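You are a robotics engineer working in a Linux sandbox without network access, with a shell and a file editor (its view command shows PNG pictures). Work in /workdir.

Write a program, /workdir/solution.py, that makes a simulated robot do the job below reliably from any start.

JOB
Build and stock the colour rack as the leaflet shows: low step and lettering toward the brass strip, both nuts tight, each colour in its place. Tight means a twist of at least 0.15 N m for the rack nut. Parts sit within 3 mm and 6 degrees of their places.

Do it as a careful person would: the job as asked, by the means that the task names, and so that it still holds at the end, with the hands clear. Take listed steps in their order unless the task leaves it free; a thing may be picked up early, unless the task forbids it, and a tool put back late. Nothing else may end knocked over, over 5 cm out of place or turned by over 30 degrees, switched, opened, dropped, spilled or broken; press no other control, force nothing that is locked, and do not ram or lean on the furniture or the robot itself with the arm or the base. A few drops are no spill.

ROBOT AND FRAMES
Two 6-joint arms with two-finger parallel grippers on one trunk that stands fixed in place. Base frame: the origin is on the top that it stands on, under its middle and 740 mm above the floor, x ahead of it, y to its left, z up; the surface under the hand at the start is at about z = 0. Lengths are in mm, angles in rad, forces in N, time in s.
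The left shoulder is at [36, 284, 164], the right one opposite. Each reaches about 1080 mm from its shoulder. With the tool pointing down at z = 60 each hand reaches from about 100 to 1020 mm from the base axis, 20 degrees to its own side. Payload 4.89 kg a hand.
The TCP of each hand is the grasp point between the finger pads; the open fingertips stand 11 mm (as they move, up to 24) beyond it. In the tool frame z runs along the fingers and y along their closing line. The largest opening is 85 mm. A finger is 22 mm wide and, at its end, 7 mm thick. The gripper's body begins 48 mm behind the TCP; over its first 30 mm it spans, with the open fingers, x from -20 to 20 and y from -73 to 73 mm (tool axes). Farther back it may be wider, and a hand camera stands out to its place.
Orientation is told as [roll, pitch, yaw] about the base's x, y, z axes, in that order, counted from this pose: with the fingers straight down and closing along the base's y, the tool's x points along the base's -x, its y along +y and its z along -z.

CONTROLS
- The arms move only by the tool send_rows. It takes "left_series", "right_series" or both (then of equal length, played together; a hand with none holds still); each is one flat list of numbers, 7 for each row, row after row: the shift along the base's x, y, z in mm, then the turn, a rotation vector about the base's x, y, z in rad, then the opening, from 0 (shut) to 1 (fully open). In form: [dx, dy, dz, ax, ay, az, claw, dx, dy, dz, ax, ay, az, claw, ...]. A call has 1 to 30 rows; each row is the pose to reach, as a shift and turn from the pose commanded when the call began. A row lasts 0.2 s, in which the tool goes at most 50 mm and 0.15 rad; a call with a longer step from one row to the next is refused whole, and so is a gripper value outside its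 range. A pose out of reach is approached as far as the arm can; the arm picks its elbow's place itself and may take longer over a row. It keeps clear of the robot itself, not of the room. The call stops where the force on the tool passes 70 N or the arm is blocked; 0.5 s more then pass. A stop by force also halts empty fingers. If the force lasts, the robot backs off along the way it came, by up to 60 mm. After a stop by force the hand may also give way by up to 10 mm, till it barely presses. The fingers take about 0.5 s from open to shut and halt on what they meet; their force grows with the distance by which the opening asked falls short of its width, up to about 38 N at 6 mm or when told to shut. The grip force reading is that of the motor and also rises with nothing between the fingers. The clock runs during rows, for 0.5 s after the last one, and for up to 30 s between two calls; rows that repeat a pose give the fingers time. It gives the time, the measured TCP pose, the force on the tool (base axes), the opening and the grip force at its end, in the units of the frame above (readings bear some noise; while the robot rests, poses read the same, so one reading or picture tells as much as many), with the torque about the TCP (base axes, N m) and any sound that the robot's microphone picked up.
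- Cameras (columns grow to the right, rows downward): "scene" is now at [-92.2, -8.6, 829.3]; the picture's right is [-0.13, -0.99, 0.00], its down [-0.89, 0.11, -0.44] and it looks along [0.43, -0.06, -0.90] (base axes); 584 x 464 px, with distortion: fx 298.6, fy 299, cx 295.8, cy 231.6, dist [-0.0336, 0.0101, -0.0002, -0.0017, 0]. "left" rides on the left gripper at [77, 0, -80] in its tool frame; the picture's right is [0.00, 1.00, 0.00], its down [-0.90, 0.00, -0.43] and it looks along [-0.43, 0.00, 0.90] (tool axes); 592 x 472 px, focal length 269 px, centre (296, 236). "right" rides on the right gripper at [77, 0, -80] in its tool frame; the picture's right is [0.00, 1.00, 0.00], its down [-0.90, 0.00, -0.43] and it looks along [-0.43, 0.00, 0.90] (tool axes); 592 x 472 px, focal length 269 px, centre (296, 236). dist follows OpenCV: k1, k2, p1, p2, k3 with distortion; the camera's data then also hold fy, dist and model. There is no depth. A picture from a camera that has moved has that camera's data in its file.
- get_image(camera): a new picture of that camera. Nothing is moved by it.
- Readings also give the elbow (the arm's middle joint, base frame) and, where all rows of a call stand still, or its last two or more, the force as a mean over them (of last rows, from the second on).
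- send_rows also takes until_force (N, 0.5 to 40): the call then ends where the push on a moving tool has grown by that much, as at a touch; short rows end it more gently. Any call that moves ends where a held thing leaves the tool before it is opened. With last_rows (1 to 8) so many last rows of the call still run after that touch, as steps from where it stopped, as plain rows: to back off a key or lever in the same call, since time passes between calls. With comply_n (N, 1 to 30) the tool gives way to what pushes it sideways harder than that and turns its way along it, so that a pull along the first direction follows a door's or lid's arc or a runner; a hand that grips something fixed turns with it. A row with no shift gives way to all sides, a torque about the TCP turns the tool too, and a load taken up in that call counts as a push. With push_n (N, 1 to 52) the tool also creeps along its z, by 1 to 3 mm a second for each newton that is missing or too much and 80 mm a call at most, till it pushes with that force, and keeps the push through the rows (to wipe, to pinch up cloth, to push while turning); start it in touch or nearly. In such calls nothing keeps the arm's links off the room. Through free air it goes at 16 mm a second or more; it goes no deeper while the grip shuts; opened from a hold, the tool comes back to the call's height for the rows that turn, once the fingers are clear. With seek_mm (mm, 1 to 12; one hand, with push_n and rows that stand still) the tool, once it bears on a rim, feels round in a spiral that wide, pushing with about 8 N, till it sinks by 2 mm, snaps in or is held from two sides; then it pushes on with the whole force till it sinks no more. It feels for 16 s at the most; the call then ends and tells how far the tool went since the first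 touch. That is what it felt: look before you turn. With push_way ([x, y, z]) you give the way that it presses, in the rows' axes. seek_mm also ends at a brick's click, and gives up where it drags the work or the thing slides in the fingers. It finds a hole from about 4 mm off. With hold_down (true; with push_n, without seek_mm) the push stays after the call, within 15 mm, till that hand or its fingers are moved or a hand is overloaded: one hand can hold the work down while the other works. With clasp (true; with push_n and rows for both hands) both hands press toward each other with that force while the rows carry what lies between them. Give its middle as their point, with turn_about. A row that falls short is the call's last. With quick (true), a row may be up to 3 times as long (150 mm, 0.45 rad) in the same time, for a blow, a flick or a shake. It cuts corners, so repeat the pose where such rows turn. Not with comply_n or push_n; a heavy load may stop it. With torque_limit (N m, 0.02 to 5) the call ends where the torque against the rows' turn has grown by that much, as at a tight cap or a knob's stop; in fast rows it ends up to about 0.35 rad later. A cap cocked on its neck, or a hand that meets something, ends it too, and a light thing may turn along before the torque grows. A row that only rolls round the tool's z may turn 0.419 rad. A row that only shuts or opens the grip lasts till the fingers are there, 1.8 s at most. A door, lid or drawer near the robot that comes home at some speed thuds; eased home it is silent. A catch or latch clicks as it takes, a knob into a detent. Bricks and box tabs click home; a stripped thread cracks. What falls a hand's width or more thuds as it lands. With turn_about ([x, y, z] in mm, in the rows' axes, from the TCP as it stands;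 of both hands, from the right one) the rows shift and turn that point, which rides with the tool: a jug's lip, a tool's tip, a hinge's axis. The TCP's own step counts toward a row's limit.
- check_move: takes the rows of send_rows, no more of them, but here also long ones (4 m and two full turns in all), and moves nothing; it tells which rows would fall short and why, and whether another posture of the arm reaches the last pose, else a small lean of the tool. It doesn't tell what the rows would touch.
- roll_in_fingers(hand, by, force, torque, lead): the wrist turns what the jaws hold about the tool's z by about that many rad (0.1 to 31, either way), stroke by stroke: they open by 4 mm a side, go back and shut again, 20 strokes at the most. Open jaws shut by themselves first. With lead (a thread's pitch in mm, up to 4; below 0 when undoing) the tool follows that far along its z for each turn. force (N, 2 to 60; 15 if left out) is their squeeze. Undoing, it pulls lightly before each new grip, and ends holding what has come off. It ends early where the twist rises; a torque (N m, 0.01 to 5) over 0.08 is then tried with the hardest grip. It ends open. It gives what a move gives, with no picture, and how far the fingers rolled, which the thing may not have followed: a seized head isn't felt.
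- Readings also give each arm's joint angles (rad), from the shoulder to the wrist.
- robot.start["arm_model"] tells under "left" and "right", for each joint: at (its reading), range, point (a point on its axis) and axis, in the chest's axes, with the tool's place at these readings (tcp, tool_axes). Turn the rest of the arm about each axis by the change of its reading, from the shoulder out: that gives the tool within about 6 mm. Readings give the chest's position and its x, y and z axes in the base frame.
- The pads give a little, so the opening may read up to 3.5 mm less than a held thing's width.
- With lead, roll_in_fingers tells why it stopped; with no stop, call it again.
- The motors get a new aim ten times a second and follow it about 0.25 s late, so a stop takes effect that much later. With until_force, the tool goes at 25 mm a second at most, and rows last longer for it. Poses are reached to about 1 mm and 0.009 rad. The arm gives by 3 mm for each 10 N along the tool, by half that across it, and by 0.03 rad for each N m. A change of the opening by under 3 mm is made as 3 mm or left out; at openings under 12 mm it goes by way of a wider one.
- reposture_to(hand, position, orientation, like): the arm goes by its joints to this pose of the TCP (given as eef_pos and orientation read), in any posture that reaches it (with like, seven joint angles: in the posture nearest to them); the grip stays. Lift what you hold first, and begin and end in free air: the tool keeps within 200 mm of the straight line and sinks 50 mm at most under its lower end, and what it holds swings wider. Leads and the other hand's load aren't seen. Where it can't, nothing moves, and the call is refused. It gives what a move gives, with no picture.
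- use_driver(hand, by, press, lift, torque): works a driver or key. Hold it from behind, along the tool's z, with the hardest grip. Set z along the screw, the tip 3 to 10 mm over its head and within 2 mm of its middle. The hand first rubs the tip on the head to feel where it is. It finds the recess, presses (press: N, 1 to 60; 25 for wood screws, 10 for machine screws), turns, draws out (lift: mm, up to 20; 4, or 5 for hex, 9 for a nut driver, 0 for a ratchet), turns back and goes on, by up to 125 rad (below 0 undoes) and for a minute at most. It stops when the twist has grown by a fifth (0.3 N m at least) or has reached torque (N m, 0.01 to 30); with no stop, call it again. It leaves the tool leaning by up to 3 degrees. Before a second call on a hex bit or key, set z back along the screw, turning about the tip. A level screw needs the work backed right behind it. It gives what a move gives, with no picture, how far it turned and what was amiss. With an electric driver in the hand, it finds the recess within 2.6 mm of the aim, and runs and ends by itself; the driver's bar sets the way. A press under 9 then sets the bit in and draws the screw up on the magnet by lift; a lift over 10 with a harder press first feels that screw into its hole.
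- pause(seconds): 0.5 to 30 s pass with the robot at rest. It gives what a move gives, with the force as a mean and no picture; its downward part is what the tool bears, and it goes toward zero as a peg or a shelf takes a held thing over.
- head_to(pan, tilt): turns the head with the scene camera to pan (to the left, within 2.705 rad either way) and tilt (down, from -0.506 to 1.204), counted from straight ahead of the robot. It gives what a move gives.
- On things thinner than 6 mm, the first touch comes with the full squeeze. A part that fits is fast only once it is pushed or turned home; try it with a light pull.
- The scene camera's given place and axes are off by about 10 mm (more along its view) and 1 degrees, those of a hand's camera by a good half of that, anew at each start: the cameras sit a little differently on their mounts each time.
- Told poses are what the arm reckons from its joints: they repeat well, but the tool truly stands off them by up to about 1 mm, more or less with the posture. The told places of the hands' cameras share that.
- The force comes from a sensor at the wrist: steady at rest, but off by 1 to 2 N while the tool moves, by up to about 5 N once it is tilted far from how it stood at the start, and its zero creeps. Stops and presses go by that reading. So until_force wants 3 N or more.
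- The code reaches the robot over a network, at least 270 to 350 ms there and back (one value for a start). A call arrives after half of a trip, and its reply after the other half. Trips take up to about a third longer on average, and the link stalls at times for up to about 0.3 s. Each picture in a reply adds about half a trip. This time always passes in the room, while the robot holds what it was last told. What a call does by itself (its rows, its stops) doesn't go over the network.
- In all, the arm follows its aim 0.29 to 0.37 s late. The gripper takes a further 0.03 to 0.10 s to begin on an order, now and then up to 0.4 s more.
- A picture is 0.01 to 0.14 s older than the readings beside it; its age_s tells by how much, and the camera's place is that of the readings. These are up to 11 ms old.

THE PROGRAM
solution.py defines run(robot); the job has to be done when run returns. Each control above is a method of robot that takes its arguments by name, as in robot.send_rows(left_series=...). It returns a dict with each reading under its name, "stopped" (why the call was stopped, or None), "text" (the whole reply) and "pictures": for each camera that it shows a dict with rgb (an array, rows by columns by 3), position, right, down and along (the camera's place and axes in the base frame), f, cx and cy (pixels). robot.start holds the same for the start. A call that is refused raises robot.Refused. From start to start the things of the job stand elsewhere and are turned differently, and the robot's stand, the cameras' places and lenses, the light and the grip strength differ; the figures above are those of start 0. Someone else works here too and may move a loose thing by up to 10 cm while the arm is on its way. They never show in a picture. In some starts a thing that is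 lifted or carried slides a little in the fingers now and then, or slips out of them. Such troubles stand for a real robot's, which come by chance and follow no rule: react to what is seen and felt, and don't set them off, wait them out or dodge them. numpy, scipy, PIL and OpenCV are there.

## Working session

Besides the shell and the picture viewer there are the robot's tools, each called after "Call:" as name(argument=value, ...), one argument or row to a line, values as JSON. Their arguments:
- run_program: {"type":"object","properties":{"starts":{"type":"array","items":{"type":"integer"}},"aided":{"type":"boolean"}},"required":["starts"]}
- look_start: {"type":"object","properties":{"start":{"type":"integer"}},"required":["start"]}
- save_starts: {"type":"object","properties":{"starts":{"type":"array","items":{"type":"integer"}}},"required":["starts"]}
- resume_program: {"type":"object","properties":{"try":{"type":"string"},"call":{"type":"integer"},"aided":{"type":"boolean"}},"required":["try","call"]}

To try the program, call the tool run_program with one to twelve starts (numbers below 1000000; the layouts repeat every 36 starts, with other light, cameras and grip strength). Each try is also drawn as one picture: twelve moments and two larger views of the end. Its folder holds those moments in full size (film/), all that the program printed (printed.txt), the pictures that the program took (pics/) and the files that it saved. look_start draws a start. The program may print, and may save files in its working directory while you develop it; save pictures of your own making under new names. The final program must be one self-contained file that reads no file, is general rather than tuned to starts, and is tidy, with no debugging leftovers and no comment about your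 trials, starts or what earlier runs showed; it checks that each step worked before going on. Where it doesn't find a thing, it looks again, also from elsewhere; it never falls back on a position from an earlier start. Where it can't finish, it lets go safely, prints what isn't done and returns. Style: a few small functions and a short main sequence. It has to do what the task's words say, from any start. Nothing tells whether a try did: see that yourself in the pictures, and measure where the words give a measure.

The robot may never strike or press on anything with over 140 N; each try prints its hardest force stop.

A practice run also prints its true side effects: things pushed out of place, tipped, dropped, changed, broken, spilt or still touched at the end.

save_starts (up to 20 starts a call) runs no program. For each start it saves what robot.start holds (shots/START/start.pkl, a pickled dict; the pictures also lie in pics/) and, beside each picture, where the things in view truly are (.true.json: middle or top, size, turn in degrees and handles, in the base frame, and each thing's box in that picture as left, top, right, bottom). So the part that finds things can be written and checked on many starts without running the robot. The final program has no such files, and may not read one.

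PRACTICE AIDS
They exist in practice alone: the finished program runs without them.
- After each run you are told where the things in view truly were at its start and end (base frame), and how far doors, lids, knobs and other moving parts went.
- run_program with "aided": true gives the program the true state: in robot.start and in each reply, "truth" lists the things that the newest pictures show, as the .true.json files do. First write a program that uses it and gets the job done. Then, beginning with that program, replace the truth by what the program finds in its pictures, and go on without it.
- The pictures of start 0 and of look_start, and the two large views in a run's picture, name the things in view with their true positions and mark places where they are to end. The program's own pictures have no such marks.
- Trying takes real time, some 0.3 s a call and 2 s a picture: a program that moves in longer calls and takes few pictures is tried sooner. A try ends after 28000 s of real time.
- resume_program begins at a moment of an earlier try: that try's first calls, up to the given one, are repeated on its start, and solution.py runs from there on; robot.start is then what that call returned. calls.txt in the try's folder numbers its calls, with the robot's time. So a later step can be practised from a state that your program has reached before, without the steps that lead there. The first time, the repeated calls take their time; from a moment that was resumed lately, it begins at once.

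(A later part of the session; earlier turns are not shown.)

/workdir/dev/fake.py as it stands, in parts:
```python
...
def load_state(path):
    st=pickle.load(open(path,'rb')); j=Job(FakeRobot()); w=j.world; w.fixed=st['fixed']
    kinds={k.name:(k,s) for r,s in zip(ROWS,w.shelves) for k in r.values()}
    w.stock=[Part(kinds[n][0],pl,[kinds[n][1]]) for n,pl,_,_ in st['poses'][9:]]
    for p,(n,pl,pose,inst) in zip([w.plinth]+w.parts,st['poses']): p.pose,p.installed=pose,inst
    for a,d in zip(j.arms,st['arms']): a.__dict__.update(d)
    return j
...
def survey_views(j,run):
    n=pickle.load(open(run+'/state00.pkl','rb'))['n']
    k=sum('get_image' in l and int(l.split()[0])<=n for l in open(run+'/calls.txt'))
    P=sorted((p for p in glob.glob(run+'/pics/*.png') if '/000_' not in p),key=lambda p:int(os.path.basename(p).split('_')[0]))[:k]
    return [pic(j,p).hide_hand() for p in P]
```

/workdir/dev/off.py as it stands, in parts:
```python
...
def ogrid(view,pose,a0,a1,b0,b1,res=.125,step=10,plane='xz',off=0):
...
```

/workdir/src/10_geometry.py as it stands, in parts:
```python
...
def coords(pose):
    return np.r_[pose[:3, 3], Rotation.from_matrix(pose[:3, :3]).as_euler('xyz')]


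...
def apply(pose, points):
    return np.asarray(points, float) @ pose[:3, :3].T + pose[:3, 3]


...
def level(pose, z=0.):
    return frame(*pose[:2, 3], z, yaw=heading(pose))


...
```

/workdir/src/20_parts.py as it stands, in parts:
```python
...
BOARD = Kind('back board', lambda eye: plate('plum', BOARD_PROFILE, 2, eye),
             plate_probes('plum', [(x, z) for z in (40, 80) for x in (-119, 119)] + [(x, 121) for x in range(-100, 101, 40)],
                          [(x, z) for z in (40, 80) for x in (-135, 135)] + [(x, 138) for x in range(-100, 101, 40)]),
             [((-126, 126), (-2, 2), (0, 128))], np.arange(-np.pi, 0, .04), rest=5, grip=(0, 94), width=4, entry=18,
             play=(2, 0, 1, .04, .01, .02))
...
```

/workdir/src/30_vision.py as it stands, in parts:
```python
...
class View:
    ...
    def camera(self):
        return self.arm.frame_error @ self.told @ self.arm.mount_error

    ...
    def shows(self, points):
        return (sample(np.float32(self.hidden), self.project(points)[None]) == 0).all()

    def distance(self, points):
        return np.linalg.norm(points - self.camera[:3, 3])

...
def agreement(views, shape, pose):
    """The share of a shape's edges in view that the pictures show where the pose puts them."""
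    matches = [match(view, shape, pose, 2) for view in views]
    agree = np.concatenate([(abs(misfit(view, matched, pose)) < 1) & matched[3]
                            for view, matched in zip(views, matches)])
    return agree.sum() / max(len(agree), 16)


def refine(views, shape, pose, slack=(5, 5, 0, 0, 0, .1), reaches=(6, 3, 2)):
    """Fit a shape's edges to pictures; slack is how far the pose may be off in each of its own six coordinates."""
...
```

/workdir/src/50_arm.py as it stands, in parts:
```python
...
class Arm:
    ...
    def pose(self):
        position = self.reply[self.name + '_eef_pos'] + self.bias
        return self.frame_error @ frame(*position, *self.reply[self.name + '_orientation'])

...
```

View /tmp/m.png

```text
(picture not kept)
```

```bash
cd /workdir
python3 - <<'E'
exec(open('dev/fake.py').read())
ims=[]
for run in ('runs/017_start7','runs/013_start4','runs/017_start0'):
    j=load_state(run+'/state00.pkl'); w=j.world; V=survey_views(j,run)
    b=w.board; mid=apply(b.pose,[(0,0,64)])
    near=sorted((v for v in V if v.shows(mid)),key=lambda v:v.distance(mid))[:7]
    p=refine(near,BOARD.shape,b.pose,(5,5,5,.03,.02,.05),(5,3,2)); print(run,'board free z',coords(p),round(agreement(near,BOARD.shape,p),2))
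    v=min(near,key=lambda v:abs(v.camera[:2,3]-mid[0,:2]).sum())
    s=level(w.sides[0].pose); s[:2,3]=(w.sides[0].pose[:2,3]+w.sides[1].pose[:2,3])/2
    v2=min((v for v in V if v.shows(apply(s,[(-90,0,0),(90,0,0)]))),key=lambda v:np.linalg.norm(v.camera[:2,3]-s[:2,3]))
    ims.append(np.hstack([ogrid(v,level(b.pose),-130,130,-70,70,.4,20,'xy',6),ogrid(v2,s,-130,130,-70,70,.4,20,'xy',16)]))
cv2.imwrite('/tmp/m.png',np.vstack(ims))
E
```

```text
runs/017_start7 board free z [ 598.848 -350.911    7.474    0.042    0.002   -1.911] 0.9
runs/013_start4 board free z [ 594.841 -445.764    8.193    0.032    0.      -1.027] 0.76
runs/017_start0 board free z [ 496.071 -285.803    6.77     0.031   -0.001   -1.565] 0.81
```

View /tmp/m.png

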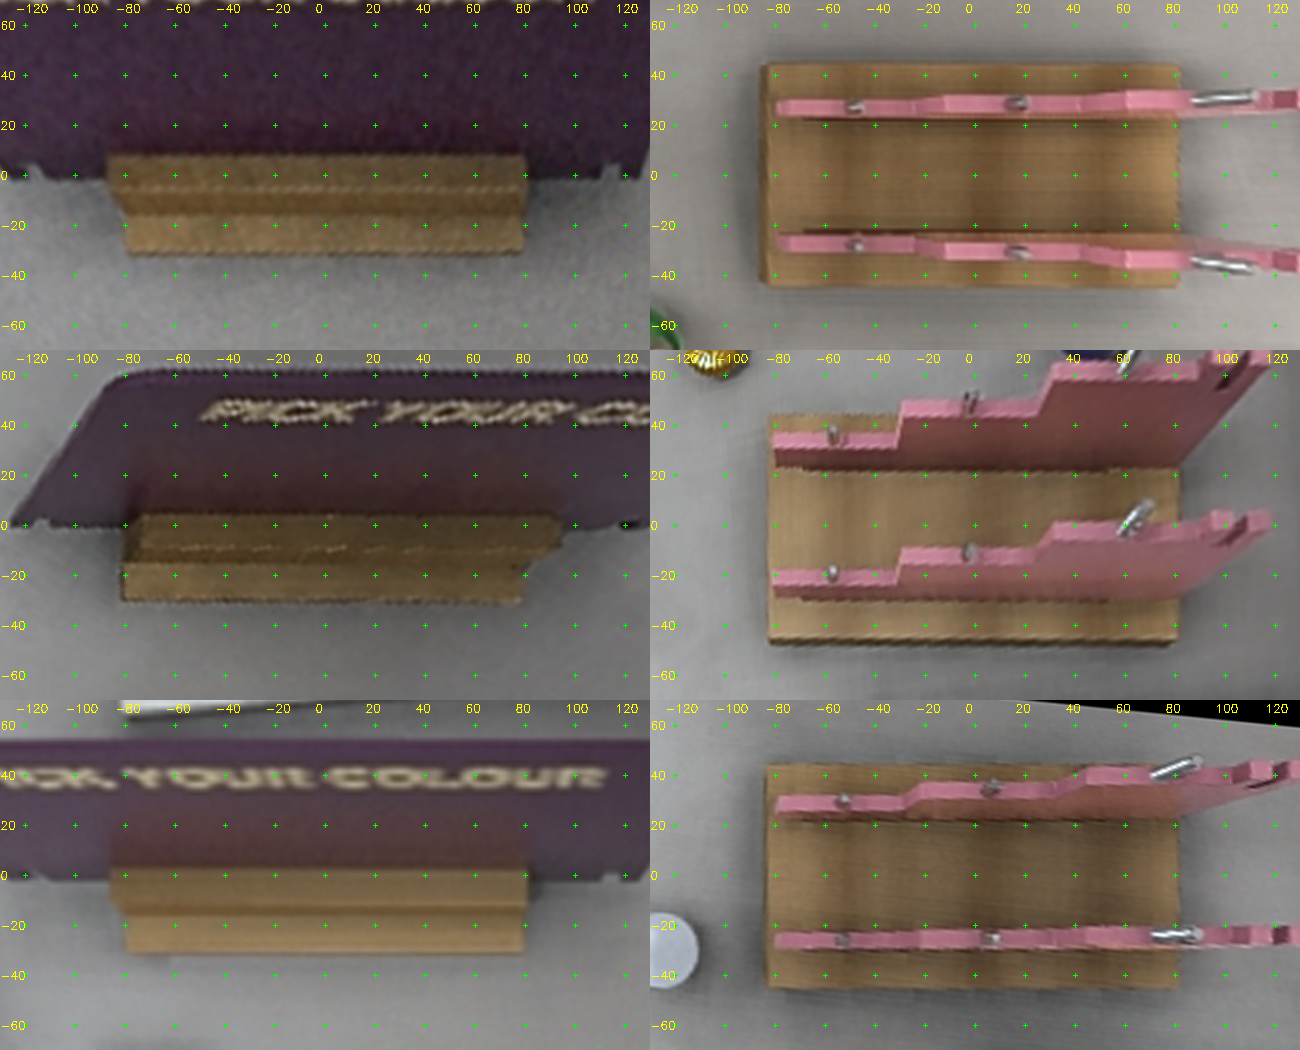

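```bash
cd /workdir && ls -la . src dev && wc -l src/*.py
```

```text
.:
total 180
drwxr-xr-x 10 agent agent   4096 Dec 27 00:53 .
drwxr-xr-x 22 root  root    4096 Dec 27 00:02 ..
drwxr-xr-x  2 agent agent   4096 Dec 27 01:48 __pycache__
drwxr-xr-x  2 agent agent   4096 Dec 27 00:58 dev
drwxr-xr-x  2 agent agent   4096 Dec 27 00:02 pics
drwxr-xr-x 31 agent agent   4096 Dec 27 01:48 runs
drwxr-xr-x 26 agent agent   4096 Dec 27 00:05 shots
-rw-r--r--  1 agent agent 138213 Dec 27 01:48 solution.py
drwxr-xr-x  2 agent agent   4096 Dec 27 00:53 src
drwxr-xr-x  3 agent agent   4096 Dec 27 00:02 start0
drwxr-xr-x  2 agent agent   4096 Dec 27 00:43 tmp

dev:
total 80
drwxr-xr-x  2 agent agent 4096 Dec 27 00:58 .
drwxr-xr-x 10 agent agent 4096 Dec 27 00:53 ..
-rw-r--r--  1 agent agent 3338 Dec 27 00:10 ba.py
-rwxr-xr-x  1 agent agent  688 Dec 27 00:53 build.sh
-rw-r--r--  1 agent agent 1449 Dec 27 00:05 e1.py
-rw-r--r--  1 agent agent 2533 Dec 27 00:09 e2.py
-rw-r--r--  1 agent agent 1435 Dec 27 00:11 e3.py
-rw-r--r--  1 agent agent 2782 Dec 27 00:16 e4.py
-rw-r--r--  1 agent agent 1560 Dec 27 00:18 e5.py
-rw-r--r--  1 agent agent 1753 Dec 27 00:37 e6.py
-rw-r--r--  1 agent agent 1273 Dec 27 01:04 fake.py
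-rw-r--r--  1 agent agent 2219 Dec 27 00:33 fit_round.py
-rw-r--r--  1 agent agent 3032 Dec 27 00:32 fit_side.py
-rw-r--r--  1 agent agent 1193 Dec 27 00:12 meas.py
-rw-r--r--  1 agent agent 1259 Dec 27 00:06 mont.py
-rw-r--r--  1 agent agent 3028 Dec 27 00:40 off.py
-rw-r--r--  1 agent agent  144 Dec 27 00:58 sub.py
-rw-r--r--  1 agent agent 6209 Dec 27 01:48 trace.py
-rw-r--r--  1 agent agent 1810 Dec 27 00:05 xlib.py

src:
total 72
drwxr-xr-x  2 agent agent  4096 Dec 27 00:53 .
drwxr-xr-x 10 agent agent  4096 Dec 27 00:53 ..
-rw-r--r--  1 agent agent  3732 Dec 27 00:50 10_geometry.py
-rw-r--r--  1 agent agent 10241 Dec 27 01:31 20_parts.py
-rw-r--r--  1 agent agent 11268 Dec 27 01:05 30_vision.py
-rw-r--r--  1 agent agent  6580 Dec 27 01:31 40_world.py
-rw-r--r--  1 agent agent  6623 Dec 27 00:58 50_arm.py
-rw-r--r--  1 agent agent 17739 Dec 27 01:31 60_job.py
  115 src/10_geometry.py
  195 src/20_parts.py
  221 src/30_vision.py
  125 src/40_world.py
  135 src/50_arm.py
  370 src/60_job.py
 1161 total
```

```bash
cd /workdir && cat src/10_geometry.py src/20_parts.py
```

```text
"""Builds the colour rack and stocks it as its leaflet shows.

Lengths are in mm and angles in rad. A pose is a 4 x 4 matrix in the base frame. A hand's frame sits at its TCP,
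with y along the closing line and z up while the fingers point down. The rack's frame sits under the middle of the
plinth, with x from the brass strip toward the back board.
"""
import colorsys
from dataclasses import dataclass, field
from itertools import product
from typing import Callable, Sequence

import cv2
import numpy as np
from scipy.optimize import least_squares, linear_sum_assignment
from scipy.spatial.transform import Rotation


class Trouble(Exception):
    """A step did not work."""


# ---------------------------------------------------------------- geometry

X, Y, Z, ROLL, PITCH, YAW = range(6)


def frame(x=0., y=0., z=0., roll=0., pitch=0., yaw=0.):
    pose = np.eye(4)
    pose[:3, :3] = Rotation.from_euler('xyz', [roll, pitch, yaw]).as_matrix()
    pose[:3, 3] = x, y, z
    return pose


def coords(pose):
    return np.r_[pose[:3, 3], Rotation.from_matrix(pose[:3, :3]).as_euler('xyz')]


def inv(pose):
    return np.linalg.inv(pose)


def apply(pose, points):
    return np.asarray(points, float) @ pose[:3, :3].T + pose[:3, 3]


def raised(pose, height):
    return frame(z=height) @ pose


def wrap(angle):
    return (angle + np.pi) % (2 * np.pi) - np.pi


def unit(vectors):
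    return vectors / np.maximum(np.linalg.norm(vectors, axis=-1, keepdims=True), 1e-9)


def gap(a, b):
    """Level distance between two poses."""
    return float(np.linalg.norm(a[:2, 3] - b[:2, 3]))


def ring(radius, z, count=24, x=0., y=0.):
    angles = np.linspace(0, 2 * np.pi, count, endpoint=False)
    return np.column_stack([x + radius * np.cos(angles), y + radius * np.sin(angles), np.full(count, z)])


def corners(box):
    return np.array(list(product(*box)), float)


def skin(boxes, pitch=5.):
    """Points spread over the faces of boxes, each given as its ranges in x, y and z."""
    points = []
    for box in boxes:
        axes = [np.linspace(low, high, int(abs(high - low) / pitch) + 2) for low, high in box]
        grid = np.stack(np.meshgrid(*axes), -1).reshape(-1, 3)
        points.append(grid[((grid == [a[0] for a in axes]) | (grid == [a[-1] for a in axes])).any(1)])
    return np.vstack(points)

def clearance(boxes, pose, points):
    """The least distance of points from boxes that stand at a pose."""
    local = apply(inv(pose), points)
    ranges = np.array(boxes, float)
    local = local[((local > ranges[:, :, 0].min(0) - 40) & (local < ranges[:, :, 1].max(0) + 40)).all(1)]
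    outside = np.maximum(np.maximum(ranges[:, None, :, 0] - local, local - ranges[:, None, :, 1]), 0)
    return float(np.sqrt((outside ** 2).sum(2).min(initial=40 ** 2)))


def hidden_by(box, eye, points, margin=1.):
    """Which points a box hides from an eye."""
    ends = (np.array(box).T + [[-margin], [margin]] - eye)[:, None] / (points - eye + 1e-9)
    enter, leave = ends.min(0).max(1), ends.max(0).min(1)
    return (enter < np.minimum(leave, 1)) & (leave > 0)


def line(start, goal, stride=42.):
    """Poses along a straight line."""
    turn = Rotation.from_matrix(start[:3, :3].T @ goal[:3, :3]).as_rotvec()
    shift = goal[:3, 3] - start[:3, 3]
    count = int(max(np.linalg.norm(shift) / stride, np.linalg.norm(turn) / .13)) + 1
    poses = [frame(*shift * k / count) @ start for k in range(1, count + 1)]
    for k, pose in enumerate(poses, 1):
        pose[:3, :3] = start[:3, :3] @ Rotation.from_rotvec(turn * k / count).as_matrix()
    return poses


def level(pose, z=0.):
    return frame(*pose[:2, 3], z, yaw=heading(pose))


def heading(pose):
    return float(np.arctan2(pose[1, 0], pose[0, 0]))


# ---------------------------------------------------------------- shapes
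# A shape gives, for an eye in its frame, groups of edge samples: a colour, the points, the way along the edge and
# the way out of the coloured area.

def edge(colour, start, end, out, pitch=5.):
    start, end = np.array(start, float), np.array(end, float)
    count = max(3, int(np.linalg.norm(end - start) / pitch))
    points = np.linspace(start, end, count + 2)[1:-1]
    return colour, points, np.tile(unit(end - start), (count, 1)), np.tile(out, (count, 1))


def rectangle(colour, xs, ys, z, pitch=6.):
    return ([edge(colour, (xs[0], y, z), (xs[1], y, z), (0, way, 0), pitch) for y, way in zip(ys, (-1, 1))]
            + [edge(colour, (x, ys[0], z), (x, ys[1], z), (way, 0, 0), pitch) for x, way in zip(xs, (-1, 1))])


def circle(colour, radius, z, x=0., count=24):
    out = ring(1, 0, count)
    return colour, ring(radius, z, count, x), np.cross((0, 0, 1), out), out


def plate(colour, profile, half, eye):
    """The silhouette of an upright plate whose profile runs clockwise in x and z. A face that is seen nearly
    edge-on shows no colour and is left out."""
    points = np.insert(np.array(profile, float), 1, 0, axis=1)
    outs = np.cross(unit(np.diff(points, axis=0)), (0, 1, 0))
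    facing = ((eye - points[:-1]) * outs).sum(1) > 0
    groups = []
    for start, end, out, rim in zip(points, points[1:], outs, facing):
        for way in np.array([(0, -1, 0), (0, 1, 0)]):
            face = eye @ way > half + .06 * np.linalg.norm(eye - (0, 0, 60))
            if face != rim:
                groups.append(edge(colour, start + half * way, end + half * way, out if face else way))
    for k in np.flatnonzero(facing[:-1] != facing[1:]):
        if np.cross(outs[k], outs[k + 1])[1] > 0:
            groups.append(edge(colour, points[k + 1] - (0, half, 0), points[k + 1] + (0, half, 0), outs[k] + outs[k + 1]))
    return groups


def drum(colour, radius, height, eye, lid=True):
    """The silhouette of an upright cylinder."""
    facing = ring(1, 0, 48) @ eye > radius
    rims = [(circle(colour, radius, 0, count=48), facing & (eye[2] > 0))]
    if lid or not facing.any():
        rims.append((circle(colour, radius, height, count=48), ~facing))
    groups = [(colour, *(values[shown] for values in rim[1:])) for rim, shown in rims if shown.any()]
    if facing.any():
        for way in (-1, 1):
            angle = np.arctan2(eye[1], eye[0]) + way * np.arccos(radius / np.hypot(*eye[:2]))
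            out = np.array([np.cos(angle), np.sin(angle), 0])
            groups.append(edge(colour, radius * out, radius * out + (0, 0, height), out, 3.))
    return groups


def moved_edges(groups, pose):
    return [(colour, apply(pose, points), along @ pose[:3, :3].T, out @ pose[:3, :3].T)
            for colour, points, along, out in groups]


def edge_probes(groups, offset=3., stride=2):
    """Pairs of points just inside and just outside edges."""
    return [(colour, (points - offset * out)[::stride], (points + offset * out)[::stride])
            for colour, points, _, out in groups]


def plate_probes(colour, spots, beyond):
    """Pairs of points in a plate and in the air, beside it and beyond its profile."""
    inner = np.insert(np.array(spots, float), 1, 0, axis=1)
    return [(colour, inner, inner + shift) for shift in ((0, 14, 8), (0, -14, 8))] + [
        (colour, inner, np.insert(np.array(beyond, float), 1, 0, axis=1))]


def drum_probes(colour, radius, height):
    """Pairs of points in a cylinder and in the air round and above it."""
    return [(colour, ring(radius - 5, z, 8), ring(radius + 6, z, 8)) for z in (4, height - 4)] + [
        (colour, ring(5, height - 4, 8), ring(9, height + 12, 8))]


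# ---------------------------------------------------------------- the parts

COLOURS = {'red': (356, .72), 'orange': (20, .78), 'green': (124, .56), 'blue': (226, .65),
           'black': (0, 0), 'beige': (31, .35), 'purple': (273, .66), 'yellow': (50, .83),
           'gold': (43, .72), 'pink': (333, .42), 'silver': (215, .09), 'teal': (180, .8),
           'brass': (42, .78), 'rose': (350, .38), 'plum': (303, .24)}
SIDE_Y, POCKETS = 114., (75., 25., -25., -75.)
STEPS = (-52.5, 38.), (-5.5, 66.), (41.5, 94.)
SIDE_PROFILE = [(-80, 18), (-80, 36), (-33, 36), (-33, 64), (14, 64), (14, 92), (61, 92), (61, 103), (68, 103),
                (68, 92), (73.2, 92), (73.2, 103), (80, 103), (80, 18)]
BOARD_PROFILE = [(-126, 0), (-126, 116), (-124.4, 122), (-120, 126.4), (-114, 128), (114, 128), (120, 126.4),
                 (124.4, 122), (126, 116), (126, 0)]


@dataclass(eq=False)
class Kind:
    """What is known of a kind of part. Its frame has z up and y along the line on which the fingers close."""
    name: str
    shape: Callable
    probes: list
    boxes: list
    turns: Sequence = (0.,)     # the yaws at which it may lie and look different
    rest: float = 0.            # the height of its frame before it is picked up
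    grip: Sequence = (0., 0.)   # the x and z of the fingertips
    width: float = 0.           # between the pads
    entry: float = 6.           # how far above its place it first meets the rack
    play: Sequence = (2, 2, 0, 0, 0, 0)     # how far it may sit off its place, in each coordinate

    def __post_init__(self):
        self.round, self.top = len(self.turns) == 1, self.boxes[-1][2][1]
        self.points = skin(self.boxes) if not self.round else np.vstack(
            [ring(xs[1], z, 16) for xs, _, zs in self.boxes for z in np.linspace(*zs, 8)])


def plinth_edges(eye):
    slots = [group for y in (-SIDE_Y, SIDE_Y) for group in rectangle('dark', (-64.8, 56.8), (y - 3.8, y + 3.8), 18)]
    return slots + rectangle('brass', (-87, -79), (-90, 90), 18, 9.)


def pocket_edges(eye):
    return [circle('dark', 15.8, 11, x) for x in POCKETS]


def shelf_edges(eye):
    holes = [circle('dark', 3.3, 11, x, 8) for x in (-SIDE_Y, SIDE_Y)]
    return pocket_edges(eye) + holes + rectangle('light', (-126, 126), (-22, 22), 11, 12.)


def nut_edges(eye):
    return moved_edges(drum('brass', 11.1, 9, eye - (0, 0, 4.1)), frame(z=4.1)) + [circle('dark', 2.7, 13.1, count=16)]


def container(colour, name, height, tips):
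    return Kind(f'{colour} {name}', lambda eye: drum(colour, 15, height, eye), drum_probes(colour, 15, height),
                [((-15, 15), (-15, 15), (0, height))], grip=(0, tips), width=30)


def bottle(colour):
    return Kind(f'{colour} bottle', lambda eye: drum(colour, 15, 24, eye, lid=False) + [circle(colour, 7, 68)],
                drum_probes(colour, 15, 28), [((-15, 15), (-15, 15), (0, 35)), ((-9, 9), (-9, 9), (35, 68))],
                grip=(0, 42), width=17.5)


PLINTH = Kind('plinth', plinth_edges, edge_probes(plinth_edges(None)), [((-90, 90), (-135, 135), (0, 18))],
              np.arange(-.5, .5, .03))
SIDE = Kind('side', lambda eye: plate('rose', SIDE_PROFILE, 3, eye),
            plate_probes('rose', [(-74, 30), (-45, 30), (-27, 58), (2, 58), (20, 86), (48, 86), (75, 86), (75, 58)],
                         [(-88, 30), (-45, 44), (-41, 58), (2, 72), (6, 86), (48, 102), (88, 86), (88, 58)]),
            [((-80, -33), (-3, 3), (6, 45)), ((-33, 14), (-3, 3), (6, 73)), ((14, 80), (-3, 3), (6, 103)),
             ((35, 40), (-3, 3), (103, 117))], np.arange(-np.pi, np.pi, .06), grip=(22, 56), width=6, entry=10,
            play=(2, 2, 1, .01, .01, .02))
SHELF = Kind('shelf', shelf_edges, edge_probes(pocket_edges(None), 4.), [((-126, 126), (-22, 22), (0, 11))],
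             np.arange(-np.pi / 2, np.pi / 2, .05), grip=(0, 1.8), width=44, entry=9, play=(2, 2, 1, .01, .01, .02))
BOARD = Kind('back board', lambda eye: plate('plum', BOARD_PROFILE, 2, eye),
             plate_probes('plum', [(x, z) for z in (40, 80) for x in (-119, 119)] + [(x, 121) for x in range(-100, 101, 40)],
                          [(x, z) for z in (40, 80) for x in (-135, 135)] + [(x, 138) for x in range(-100, 101, 40)]),
             [((-126, 126), (-2, 2), (0, 128))], np.arange(-np.pi, 0, .04), rest=5, grip=(0, 94), width=4, entry=18,
             play=(2, 0, 1, .04, .01, .02))
NUT = Kind('nut', nut_edges, drum_probes('brass', 11.1, 13), [((-11.5, 11.5), (-11.5, 11.5), (0, 13))],
           grip=(0, 3.5), width=22.6, entry=14)
ROWS = [{colour: container(colour, 'pot', 26, 9) for colour in ('gold', 'pink', 'silver', 'teal')},
        {colour: container(colour, 'jar', 42, 18) for colour in ('black', 'beige', 'purple', 'yellow')},
        {colour: bottle(colour) for colour in ('red', 'orange', 'green', 'blue')}]

# The discs of the leaflet's plan, by row and from left to right, in a frame on the table under the plan's middle.
DISCS = np.array([[(9. * row, 19.1 * column, 42.4 + 15.4 * row) for column in (1.5, .5, -.5, -1.5)]
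                  for row in (-1, 0, 1)])
LEAN = frame(pitch=-np.pi / 3)
BACKDROP = [((-24 + 15 * k, 140), (-112, 314), (26 * k, 26 * k + 26)) for k in range(11)] + [
    ((183, 190), (-800, 800), (0, 600))]
MAST = [((-45, 48), (-45, 45), (0, 90)), ((-110, 88), (-35, 35), (80, 135)), ((-110, 25), (-25, 25), (135, 700))]


def plan_edges(eye):
    return [group for disc in DISCS.reshape(-1, 3) for group in moved_edges([circle('ink', 6, 0, count=10)],
                                                                            frame(*disc) @ LEAN)]


def tip_depth(opening):
    """How far the fingertips stand beyond the TCP."""
    return np.sqrt(57.15 ** 2 - (opening / 2 - 5.4) ** 2) - 32.4


def hand_boxes(opening):
    """Pads, finger links, palm, camera and body of a hand."""
    pad, tip = opening / 2, -tip_depth(opening)
    finger = [((-11, 11), (pad, pad + 7.5), (tip, tip + 6)), ((-11, 11), (pad, pad + 13.5), (tip + 6, tip + 40)),
              ((-16, 16), (pad, pad + 33), (tip + 40, 50)), ((-20, 20), (0, max(67, pad + 33)), (50, 95))]
    mirrored = [(xs, (-ys[1], -ys[0]), zs) for xs, ys, zs in finger]
    return finger + mirrored + [((-99, 55), (-18, 18), (82, 125)), ((-48, 48), (-48, 48), (98, 300))]


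def finger_edges(eye):
    return [group for y in (-43.1, 43.1) for group in (edge('dark', (-8, y, -11), (8, y, -11), (0, 0, -1), 2.),
                                                       edge('dark', (11.2, y, -7), (11.2, y, 24), (1, 0, 0), 3.))]
```

```bash
cd /workdir && cat src/30_vision.py
```

```text
# ---------------------------------------------------------------- seeing

MOUNT = np.array([[0, .90345, .4287, -76.9], [1, 0, 0, 0], [0, .4287, -.90345, 80.1], [0, 0, 0, 1]])
SHADES = {'dark': (-.3, -.5, -.2), 'light': (.3, .5, .2), 'ink': (-.1, -.5, -.4), 'black': (-.3, -.5, -.2), 'silver': (-1.7, .3, 2.2)}


def weights(colour):
    """The mix of red, green and blue that sets a colour off from grey."""
    if colour in SHADES:
        return np.float32(SHADES[colour])
    rgb = np.array(colorsys.hsv_to_rgb(COLOURS[colour][0] / 360, COLOURS[colour][1], 1))
    return np.float32(unit(rgb - rgb.mean()) * 1.5)


def likeness(rgb, colour):
    """How much each pixel looks like a colour, from 0 to 1."""
    hue, saturation, value = cv2.split(cv2.cvtColor(np.float32(rgb), cv2.COLOR_RGB2HSV))
    if colour == 'black':
        return np.clip((.55 - value) / .25, 0, 1) * (saturation < .3)
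    wanted, strength = COLOURS[colour]
    off = ((hue - wanted + 180) % 360 - 180) / (9 + 2 / strength)
    return np.exp(-off ** 2) * np.interp(saturation / strength, (.3, .75, 1.4, 2.2), (0, 1, 1, 0)).astype(np.float32)


class View:
    """A picture from a hand's camera, with the camera's corrected pose."""

    def __init__(self, picture, arm):
        self.arm, self.opening = arm, arm.opening
        self.told = np.eye(4)
        axes = np.column_stack([picture[key] for key in ('right', 'down', 'along')])
        self.told[:3, :3] = Rotation.from_matrix(axes).as_matrix()
        self.told[:3, 3] = picture['position']
        self.focal, self.centre = picture['f'], np.array([picture['cx'], picture['cy']]) - .5
        self.rgb = np.asarray(picture['rgb'], np.float32)
        self.hidden = np.zeros(self.rgb.shape[:2], np.uint8)
        pixels = self.rgb[:270:3, ::3].reshape(-1, 3)
        self.rgb /= np.median(pixels[np.ptp(pixels, axis=1) < .25 * pixels.max(1)], axis=0) + 1

    @property
    def hand(self):
        return self.arm.frame_error @ self.told @ inv(MOUNT)

    @property
    def camera(self):
        return self.arm.frame_error @ self.told @ self.arm.mount_error

    def project(self, points, camera=None):
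        local = apply(inv(self.camera if camera is None else camera), points)
        return local[..., :2] / np.maximum(local[..., 2:], 1) * self.focal + self.centre

    def shows(self, points):
        return (sample(np.float32(self.hidden), self.project(points)[None]) == 0).all()

    def distance(self, points):
        return np.linalg.norm(points - self.camera[:3, 3])

    def hide(self, points):
        """Leave out the part of the picture that a convex body covers."""
        hull = cv2.convexHull(np.clip(self.project(points), -3000, 3000).round().astype(np.int32))
        cv2.fillConvexPoly(self.hidden, hull, 1)
        cv2.polylines(self.hidden, [hull], True, 1, 3)

    def hide_hand(self, other=None):
        """Leave out the fingers of the hand that took the picture, or of the other arm."""
        pose, opening = (other.pose, other.opening) if other else (self.hand, self.opening)
        for box in hand_boxes(opening)[:-2]:
            self.hide(apply(pose, corners(box)))
        return self

    def cue(self, colour, strict=False):
        """One number for each pixel, higher on things of that colour; NaN where the picture is hidden."""
        if strict and colour in COLOURS:
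            image = likeness(cv2.blur(self.rgb, (3, 3)), colour)
        else:
            image = self.rgb @ weights(colour) * (4 if strict else 1)
        image[self.hidden > 0] = np.nan
        return image


def sample(image, pixels):
    return cv2.remap(image, np.float32(pixels), None, cv2.INTER_LINEAR, borderValue=(np.nan,) * 4)


class Map:
    """What several views show on level planes round a pose."""

    def __init__(self, views, around, span, step=3.):
        self.views, self.around, self.step, self.rays = views, around, step, {}
        self.axes = [np.arange(-half, half + 1, step) for half in span]

    def layer(self, images, z):
        """The images as they fall on the plane at height z, the nearer views counting more."""
        grid = np.stack(np.meshgrid(*self.axes, z, indexing='ij'), -1)[:, :, 0]
        total = count = 0
        for view, image in zip(self.views, images):
            to_camera = inv(view.camera) @ self.around
            x, y, depth = cv2.split(cv2.transform(np.float32(grid), to_camera[:3]))
            scale = np.float32(view.focal) / np.maximum(depth, 1)
            values = sample(image, cv2.merge([x * scale, y * scale]) + np.float32(view.centre))
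            weight = np.isfinite(values) / (x * x + y * y + depth * depth)
            total, count = total + cv2.patchNaNs(values, 0) * weight, count + weight
        return np.float32(total / np.where(count > 1e-6, count, np.nan))

    def search(self, probes, turns=(0.,), count=1):
        """The poses at which a part's probes show best, each with a score of up to 1. A probe is a colour, points
        that should have it, and as many points nearby that should not."""
        margin = int(max(np.linalg.norm(outer[:, :2], axis=1).max() for _, _, outer in probes) / self.step) + 3
        rows, columns = map(len, self.axes)
        layers = {}
        for colour in {probe[0] for probe in probes}:
            images = [view.cue(colour, strict=True) for view in self.views]
            for z in {z for probe in probes if probe[0] == colour for z in np.vstack(probe[1:])[:, 2].round()}:
                layers[colour, z] = np.pad(self.layer(images, z), margin, constant_values=np.nan)

        def window(colour, point):
            i, j = (point[:2] / self.step).round().astype(int) + margin
            return layers[colour, point[2].round()][i:i + rows, j:j + columns]

        best, best_turn = np.full((rows, columns), -1.), np.zeros((rows, columns))
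        for turn in turns:
            score = sum(np.clip(cv2.patchNaNs(window(colour, a) - window(colour, b), 0), -1, 1)
                        for colour, *pairs in probes for a, b in zip(*apply(frame(yaw=turn), pairs)))
            score /= sum(len(probe[1]) for probe in probes)
            best_turn[score > best] = turn
            best = np.maximum(best, score)
        found = []
        for _ in range(count):
            i, j = np.unravel_index(best.argmax(), best.shape)
            x, y = self.axes[0][i], self.axes[1][j]
            found.append((self.around @ frame(x, y, yaw=best_turn[i, j]), best[i, j]))
            best[np.hypot(*np.meshgrid(self.axes[0] - x, self.axes[1] - y, indexing='ij')) < 28] = -1
        return found


def match(view, shape, pose, reach):
    """For the shape's edge points in view: each point, the pixel at which an edge crosses its normal, that normal,
    and whether the edge is distinct."""
    offsets = np.arange(-reach - 1.5, reach + 1.6, .5)
    groups = shape(apply(inv(pose), view.camera[:3, 3]))
    images = {colour: view.cue(colour) for colour in {group[0] for group in groups}}
    parts = [[np.zeros((0, 3)), np.zeros((0, 2)), np.zeros((0, 2)), np.zeros(0, bool)]]
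    for colour, points, along, out in groups:
        pixels = view.project(apply(pose, points))
        tangents = unit(view.project(apply(pose, points + along)) - pixels)
        normals = tangents[:, ::-1] * [1, -1]
        normals *= np.sign(((view.project(apply(pose, points + out)) - pixels) * normals).sum(1))[:, None]
        lines = pixels[:, None] + offsets[:, None] * normals[:, None]
        profile = np.mean([sample(images[colour], lines + k * tangents[:, None]) for k in (-1, 0, 1)], 0)
        shown = np.isfinite(profile).all(1)
        profile = np.nan_to_num(profile)
        fall = profile[:, :-4] + profile[:, 1:-3] - profile[:, 3:-1] - profile[:, 4:]
        peak = 1 + (fall * (1 - .3 * (offsets[2:-2] / reach) ** 2))[:, 1:-1].argmax(1)
        before, best, after = [fall[np.arange(len(fall)), peak + k] for k in (-1, 0, 1)]
        fine = np.clip(.5 * (after - before) / np.maximum(2 * best - before - after, 1e-6), -1, 1)
        hits = pixels + (offsets[2:-2][peak] + .5 * fine)[:, None] * normals
        parts.append([values[shown] for values in (points, hits, normals, best > .07)])
    return [np.concatenate(column) for column in zip(*parts)]


def misfit(view, matched, pose, camera=None):
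    points, hits, normals, distinct = matched
    return ((view.project(apply(pose, points), camera) - hits) * normals).sum(1) * distinct


def agreement(views, shape, pose):
    """The share of a shape's edges in view that the pictures show where the pose puts them."""
    matches = [match(view, shape, pose, 2) for view in views]
    agree = np.concatenate([(abs(misfit(view, matched, pose)) < 1) & matched[3]
                            for view, matched in zip(views, matches)])
    return agree.sum() / max(len(agree), 16)


def refine(views, shape, pose, slack=(5, 5, 0, 0, 0, .1), reaches=(6, 3, 2)):
    """Fit a shape's edges to pictures; slack is how far the pose may be off in each of its own six coordinates."""
    free = np.flatnonzero(slack)
    scale, step = np.eye(6)[:, free] * np.array(slack)[free], np.zeros(len(free))

    def moved(values):
        return pose @ frame(*scale @ values)

    for reach in reaches:
        matches = [match(view, shape, moved(step), reach) for view in views]
        step = least_squares(lambda values: np.concatenate(
            [misfit(view, matched, moved(values)) for view, matched in zip(views, matches)] + [values]),
            step, loss='cauchy', f_scale=.2 * reach, max_nfev=15).x
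    return moved(step)


def spot_plinth(view, around, span, turn):
    """The plinth's pose as one view shows it, with a camera that may sit well off its told place."""
    found = [Map([view], raised(around, z), span).search(PLINTH.probes, np.arange(-turn, turn, .03))[0]
             for z in range(-28, 29, 7)]
    return refine([view], plinth_edges, max(found, key=lambda item: item[1])[0], (5, 5, 5, .03, .03, .1))


def calibrate(arm, views, plinth):
    """Find how the camera truly sits on the hand from views of the plinth and the open fingers. Gives the
    plinth's pose."""
    sightings = [(view, plinth_edges, spot_plinth(view, plinth, (140, 170), .09)) for view in views]
    start, plinth = arm.mount_error, frame(*plinth[:2, 3], yaw=coords(plinth)[YAW])
    scale, values = np.array([8, 8, 8, .012, .012, .012, 20, 20, 1, .1]), np.zeros(10)

    def unpack(values):
        full = values * scale
        return start @ frame(*full[:6]), plinth @ frame(*full[6:9], yaw=full[9])

    def errors(values):
        mount, pose = unpack(values)
        return np.concatenate([misfit(view, matched, pose if shape is plinth_edges else view.hand,
                                      arm.frame_error @ view.told @ mount)
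                               for (view, shape, _), matched in zip(sightings, matches)] + [.5 * values])

    for loss, reach in ('soft_l1', 2), ('soft_l1', 5), ('cauchy', 2), ('cauchy', 2):
        matches = [match(*sighting, reach) for sighting in sightings]
        values = least_squares(errors, values, loss=loss, f_scale=.4).x
        arm.mount_error, pose = unpack(values)
        sightings = [(view, plinth_edges, pose) for view in views] + [(view, finger_edges, view.hand) for view in views]
    return pose
```

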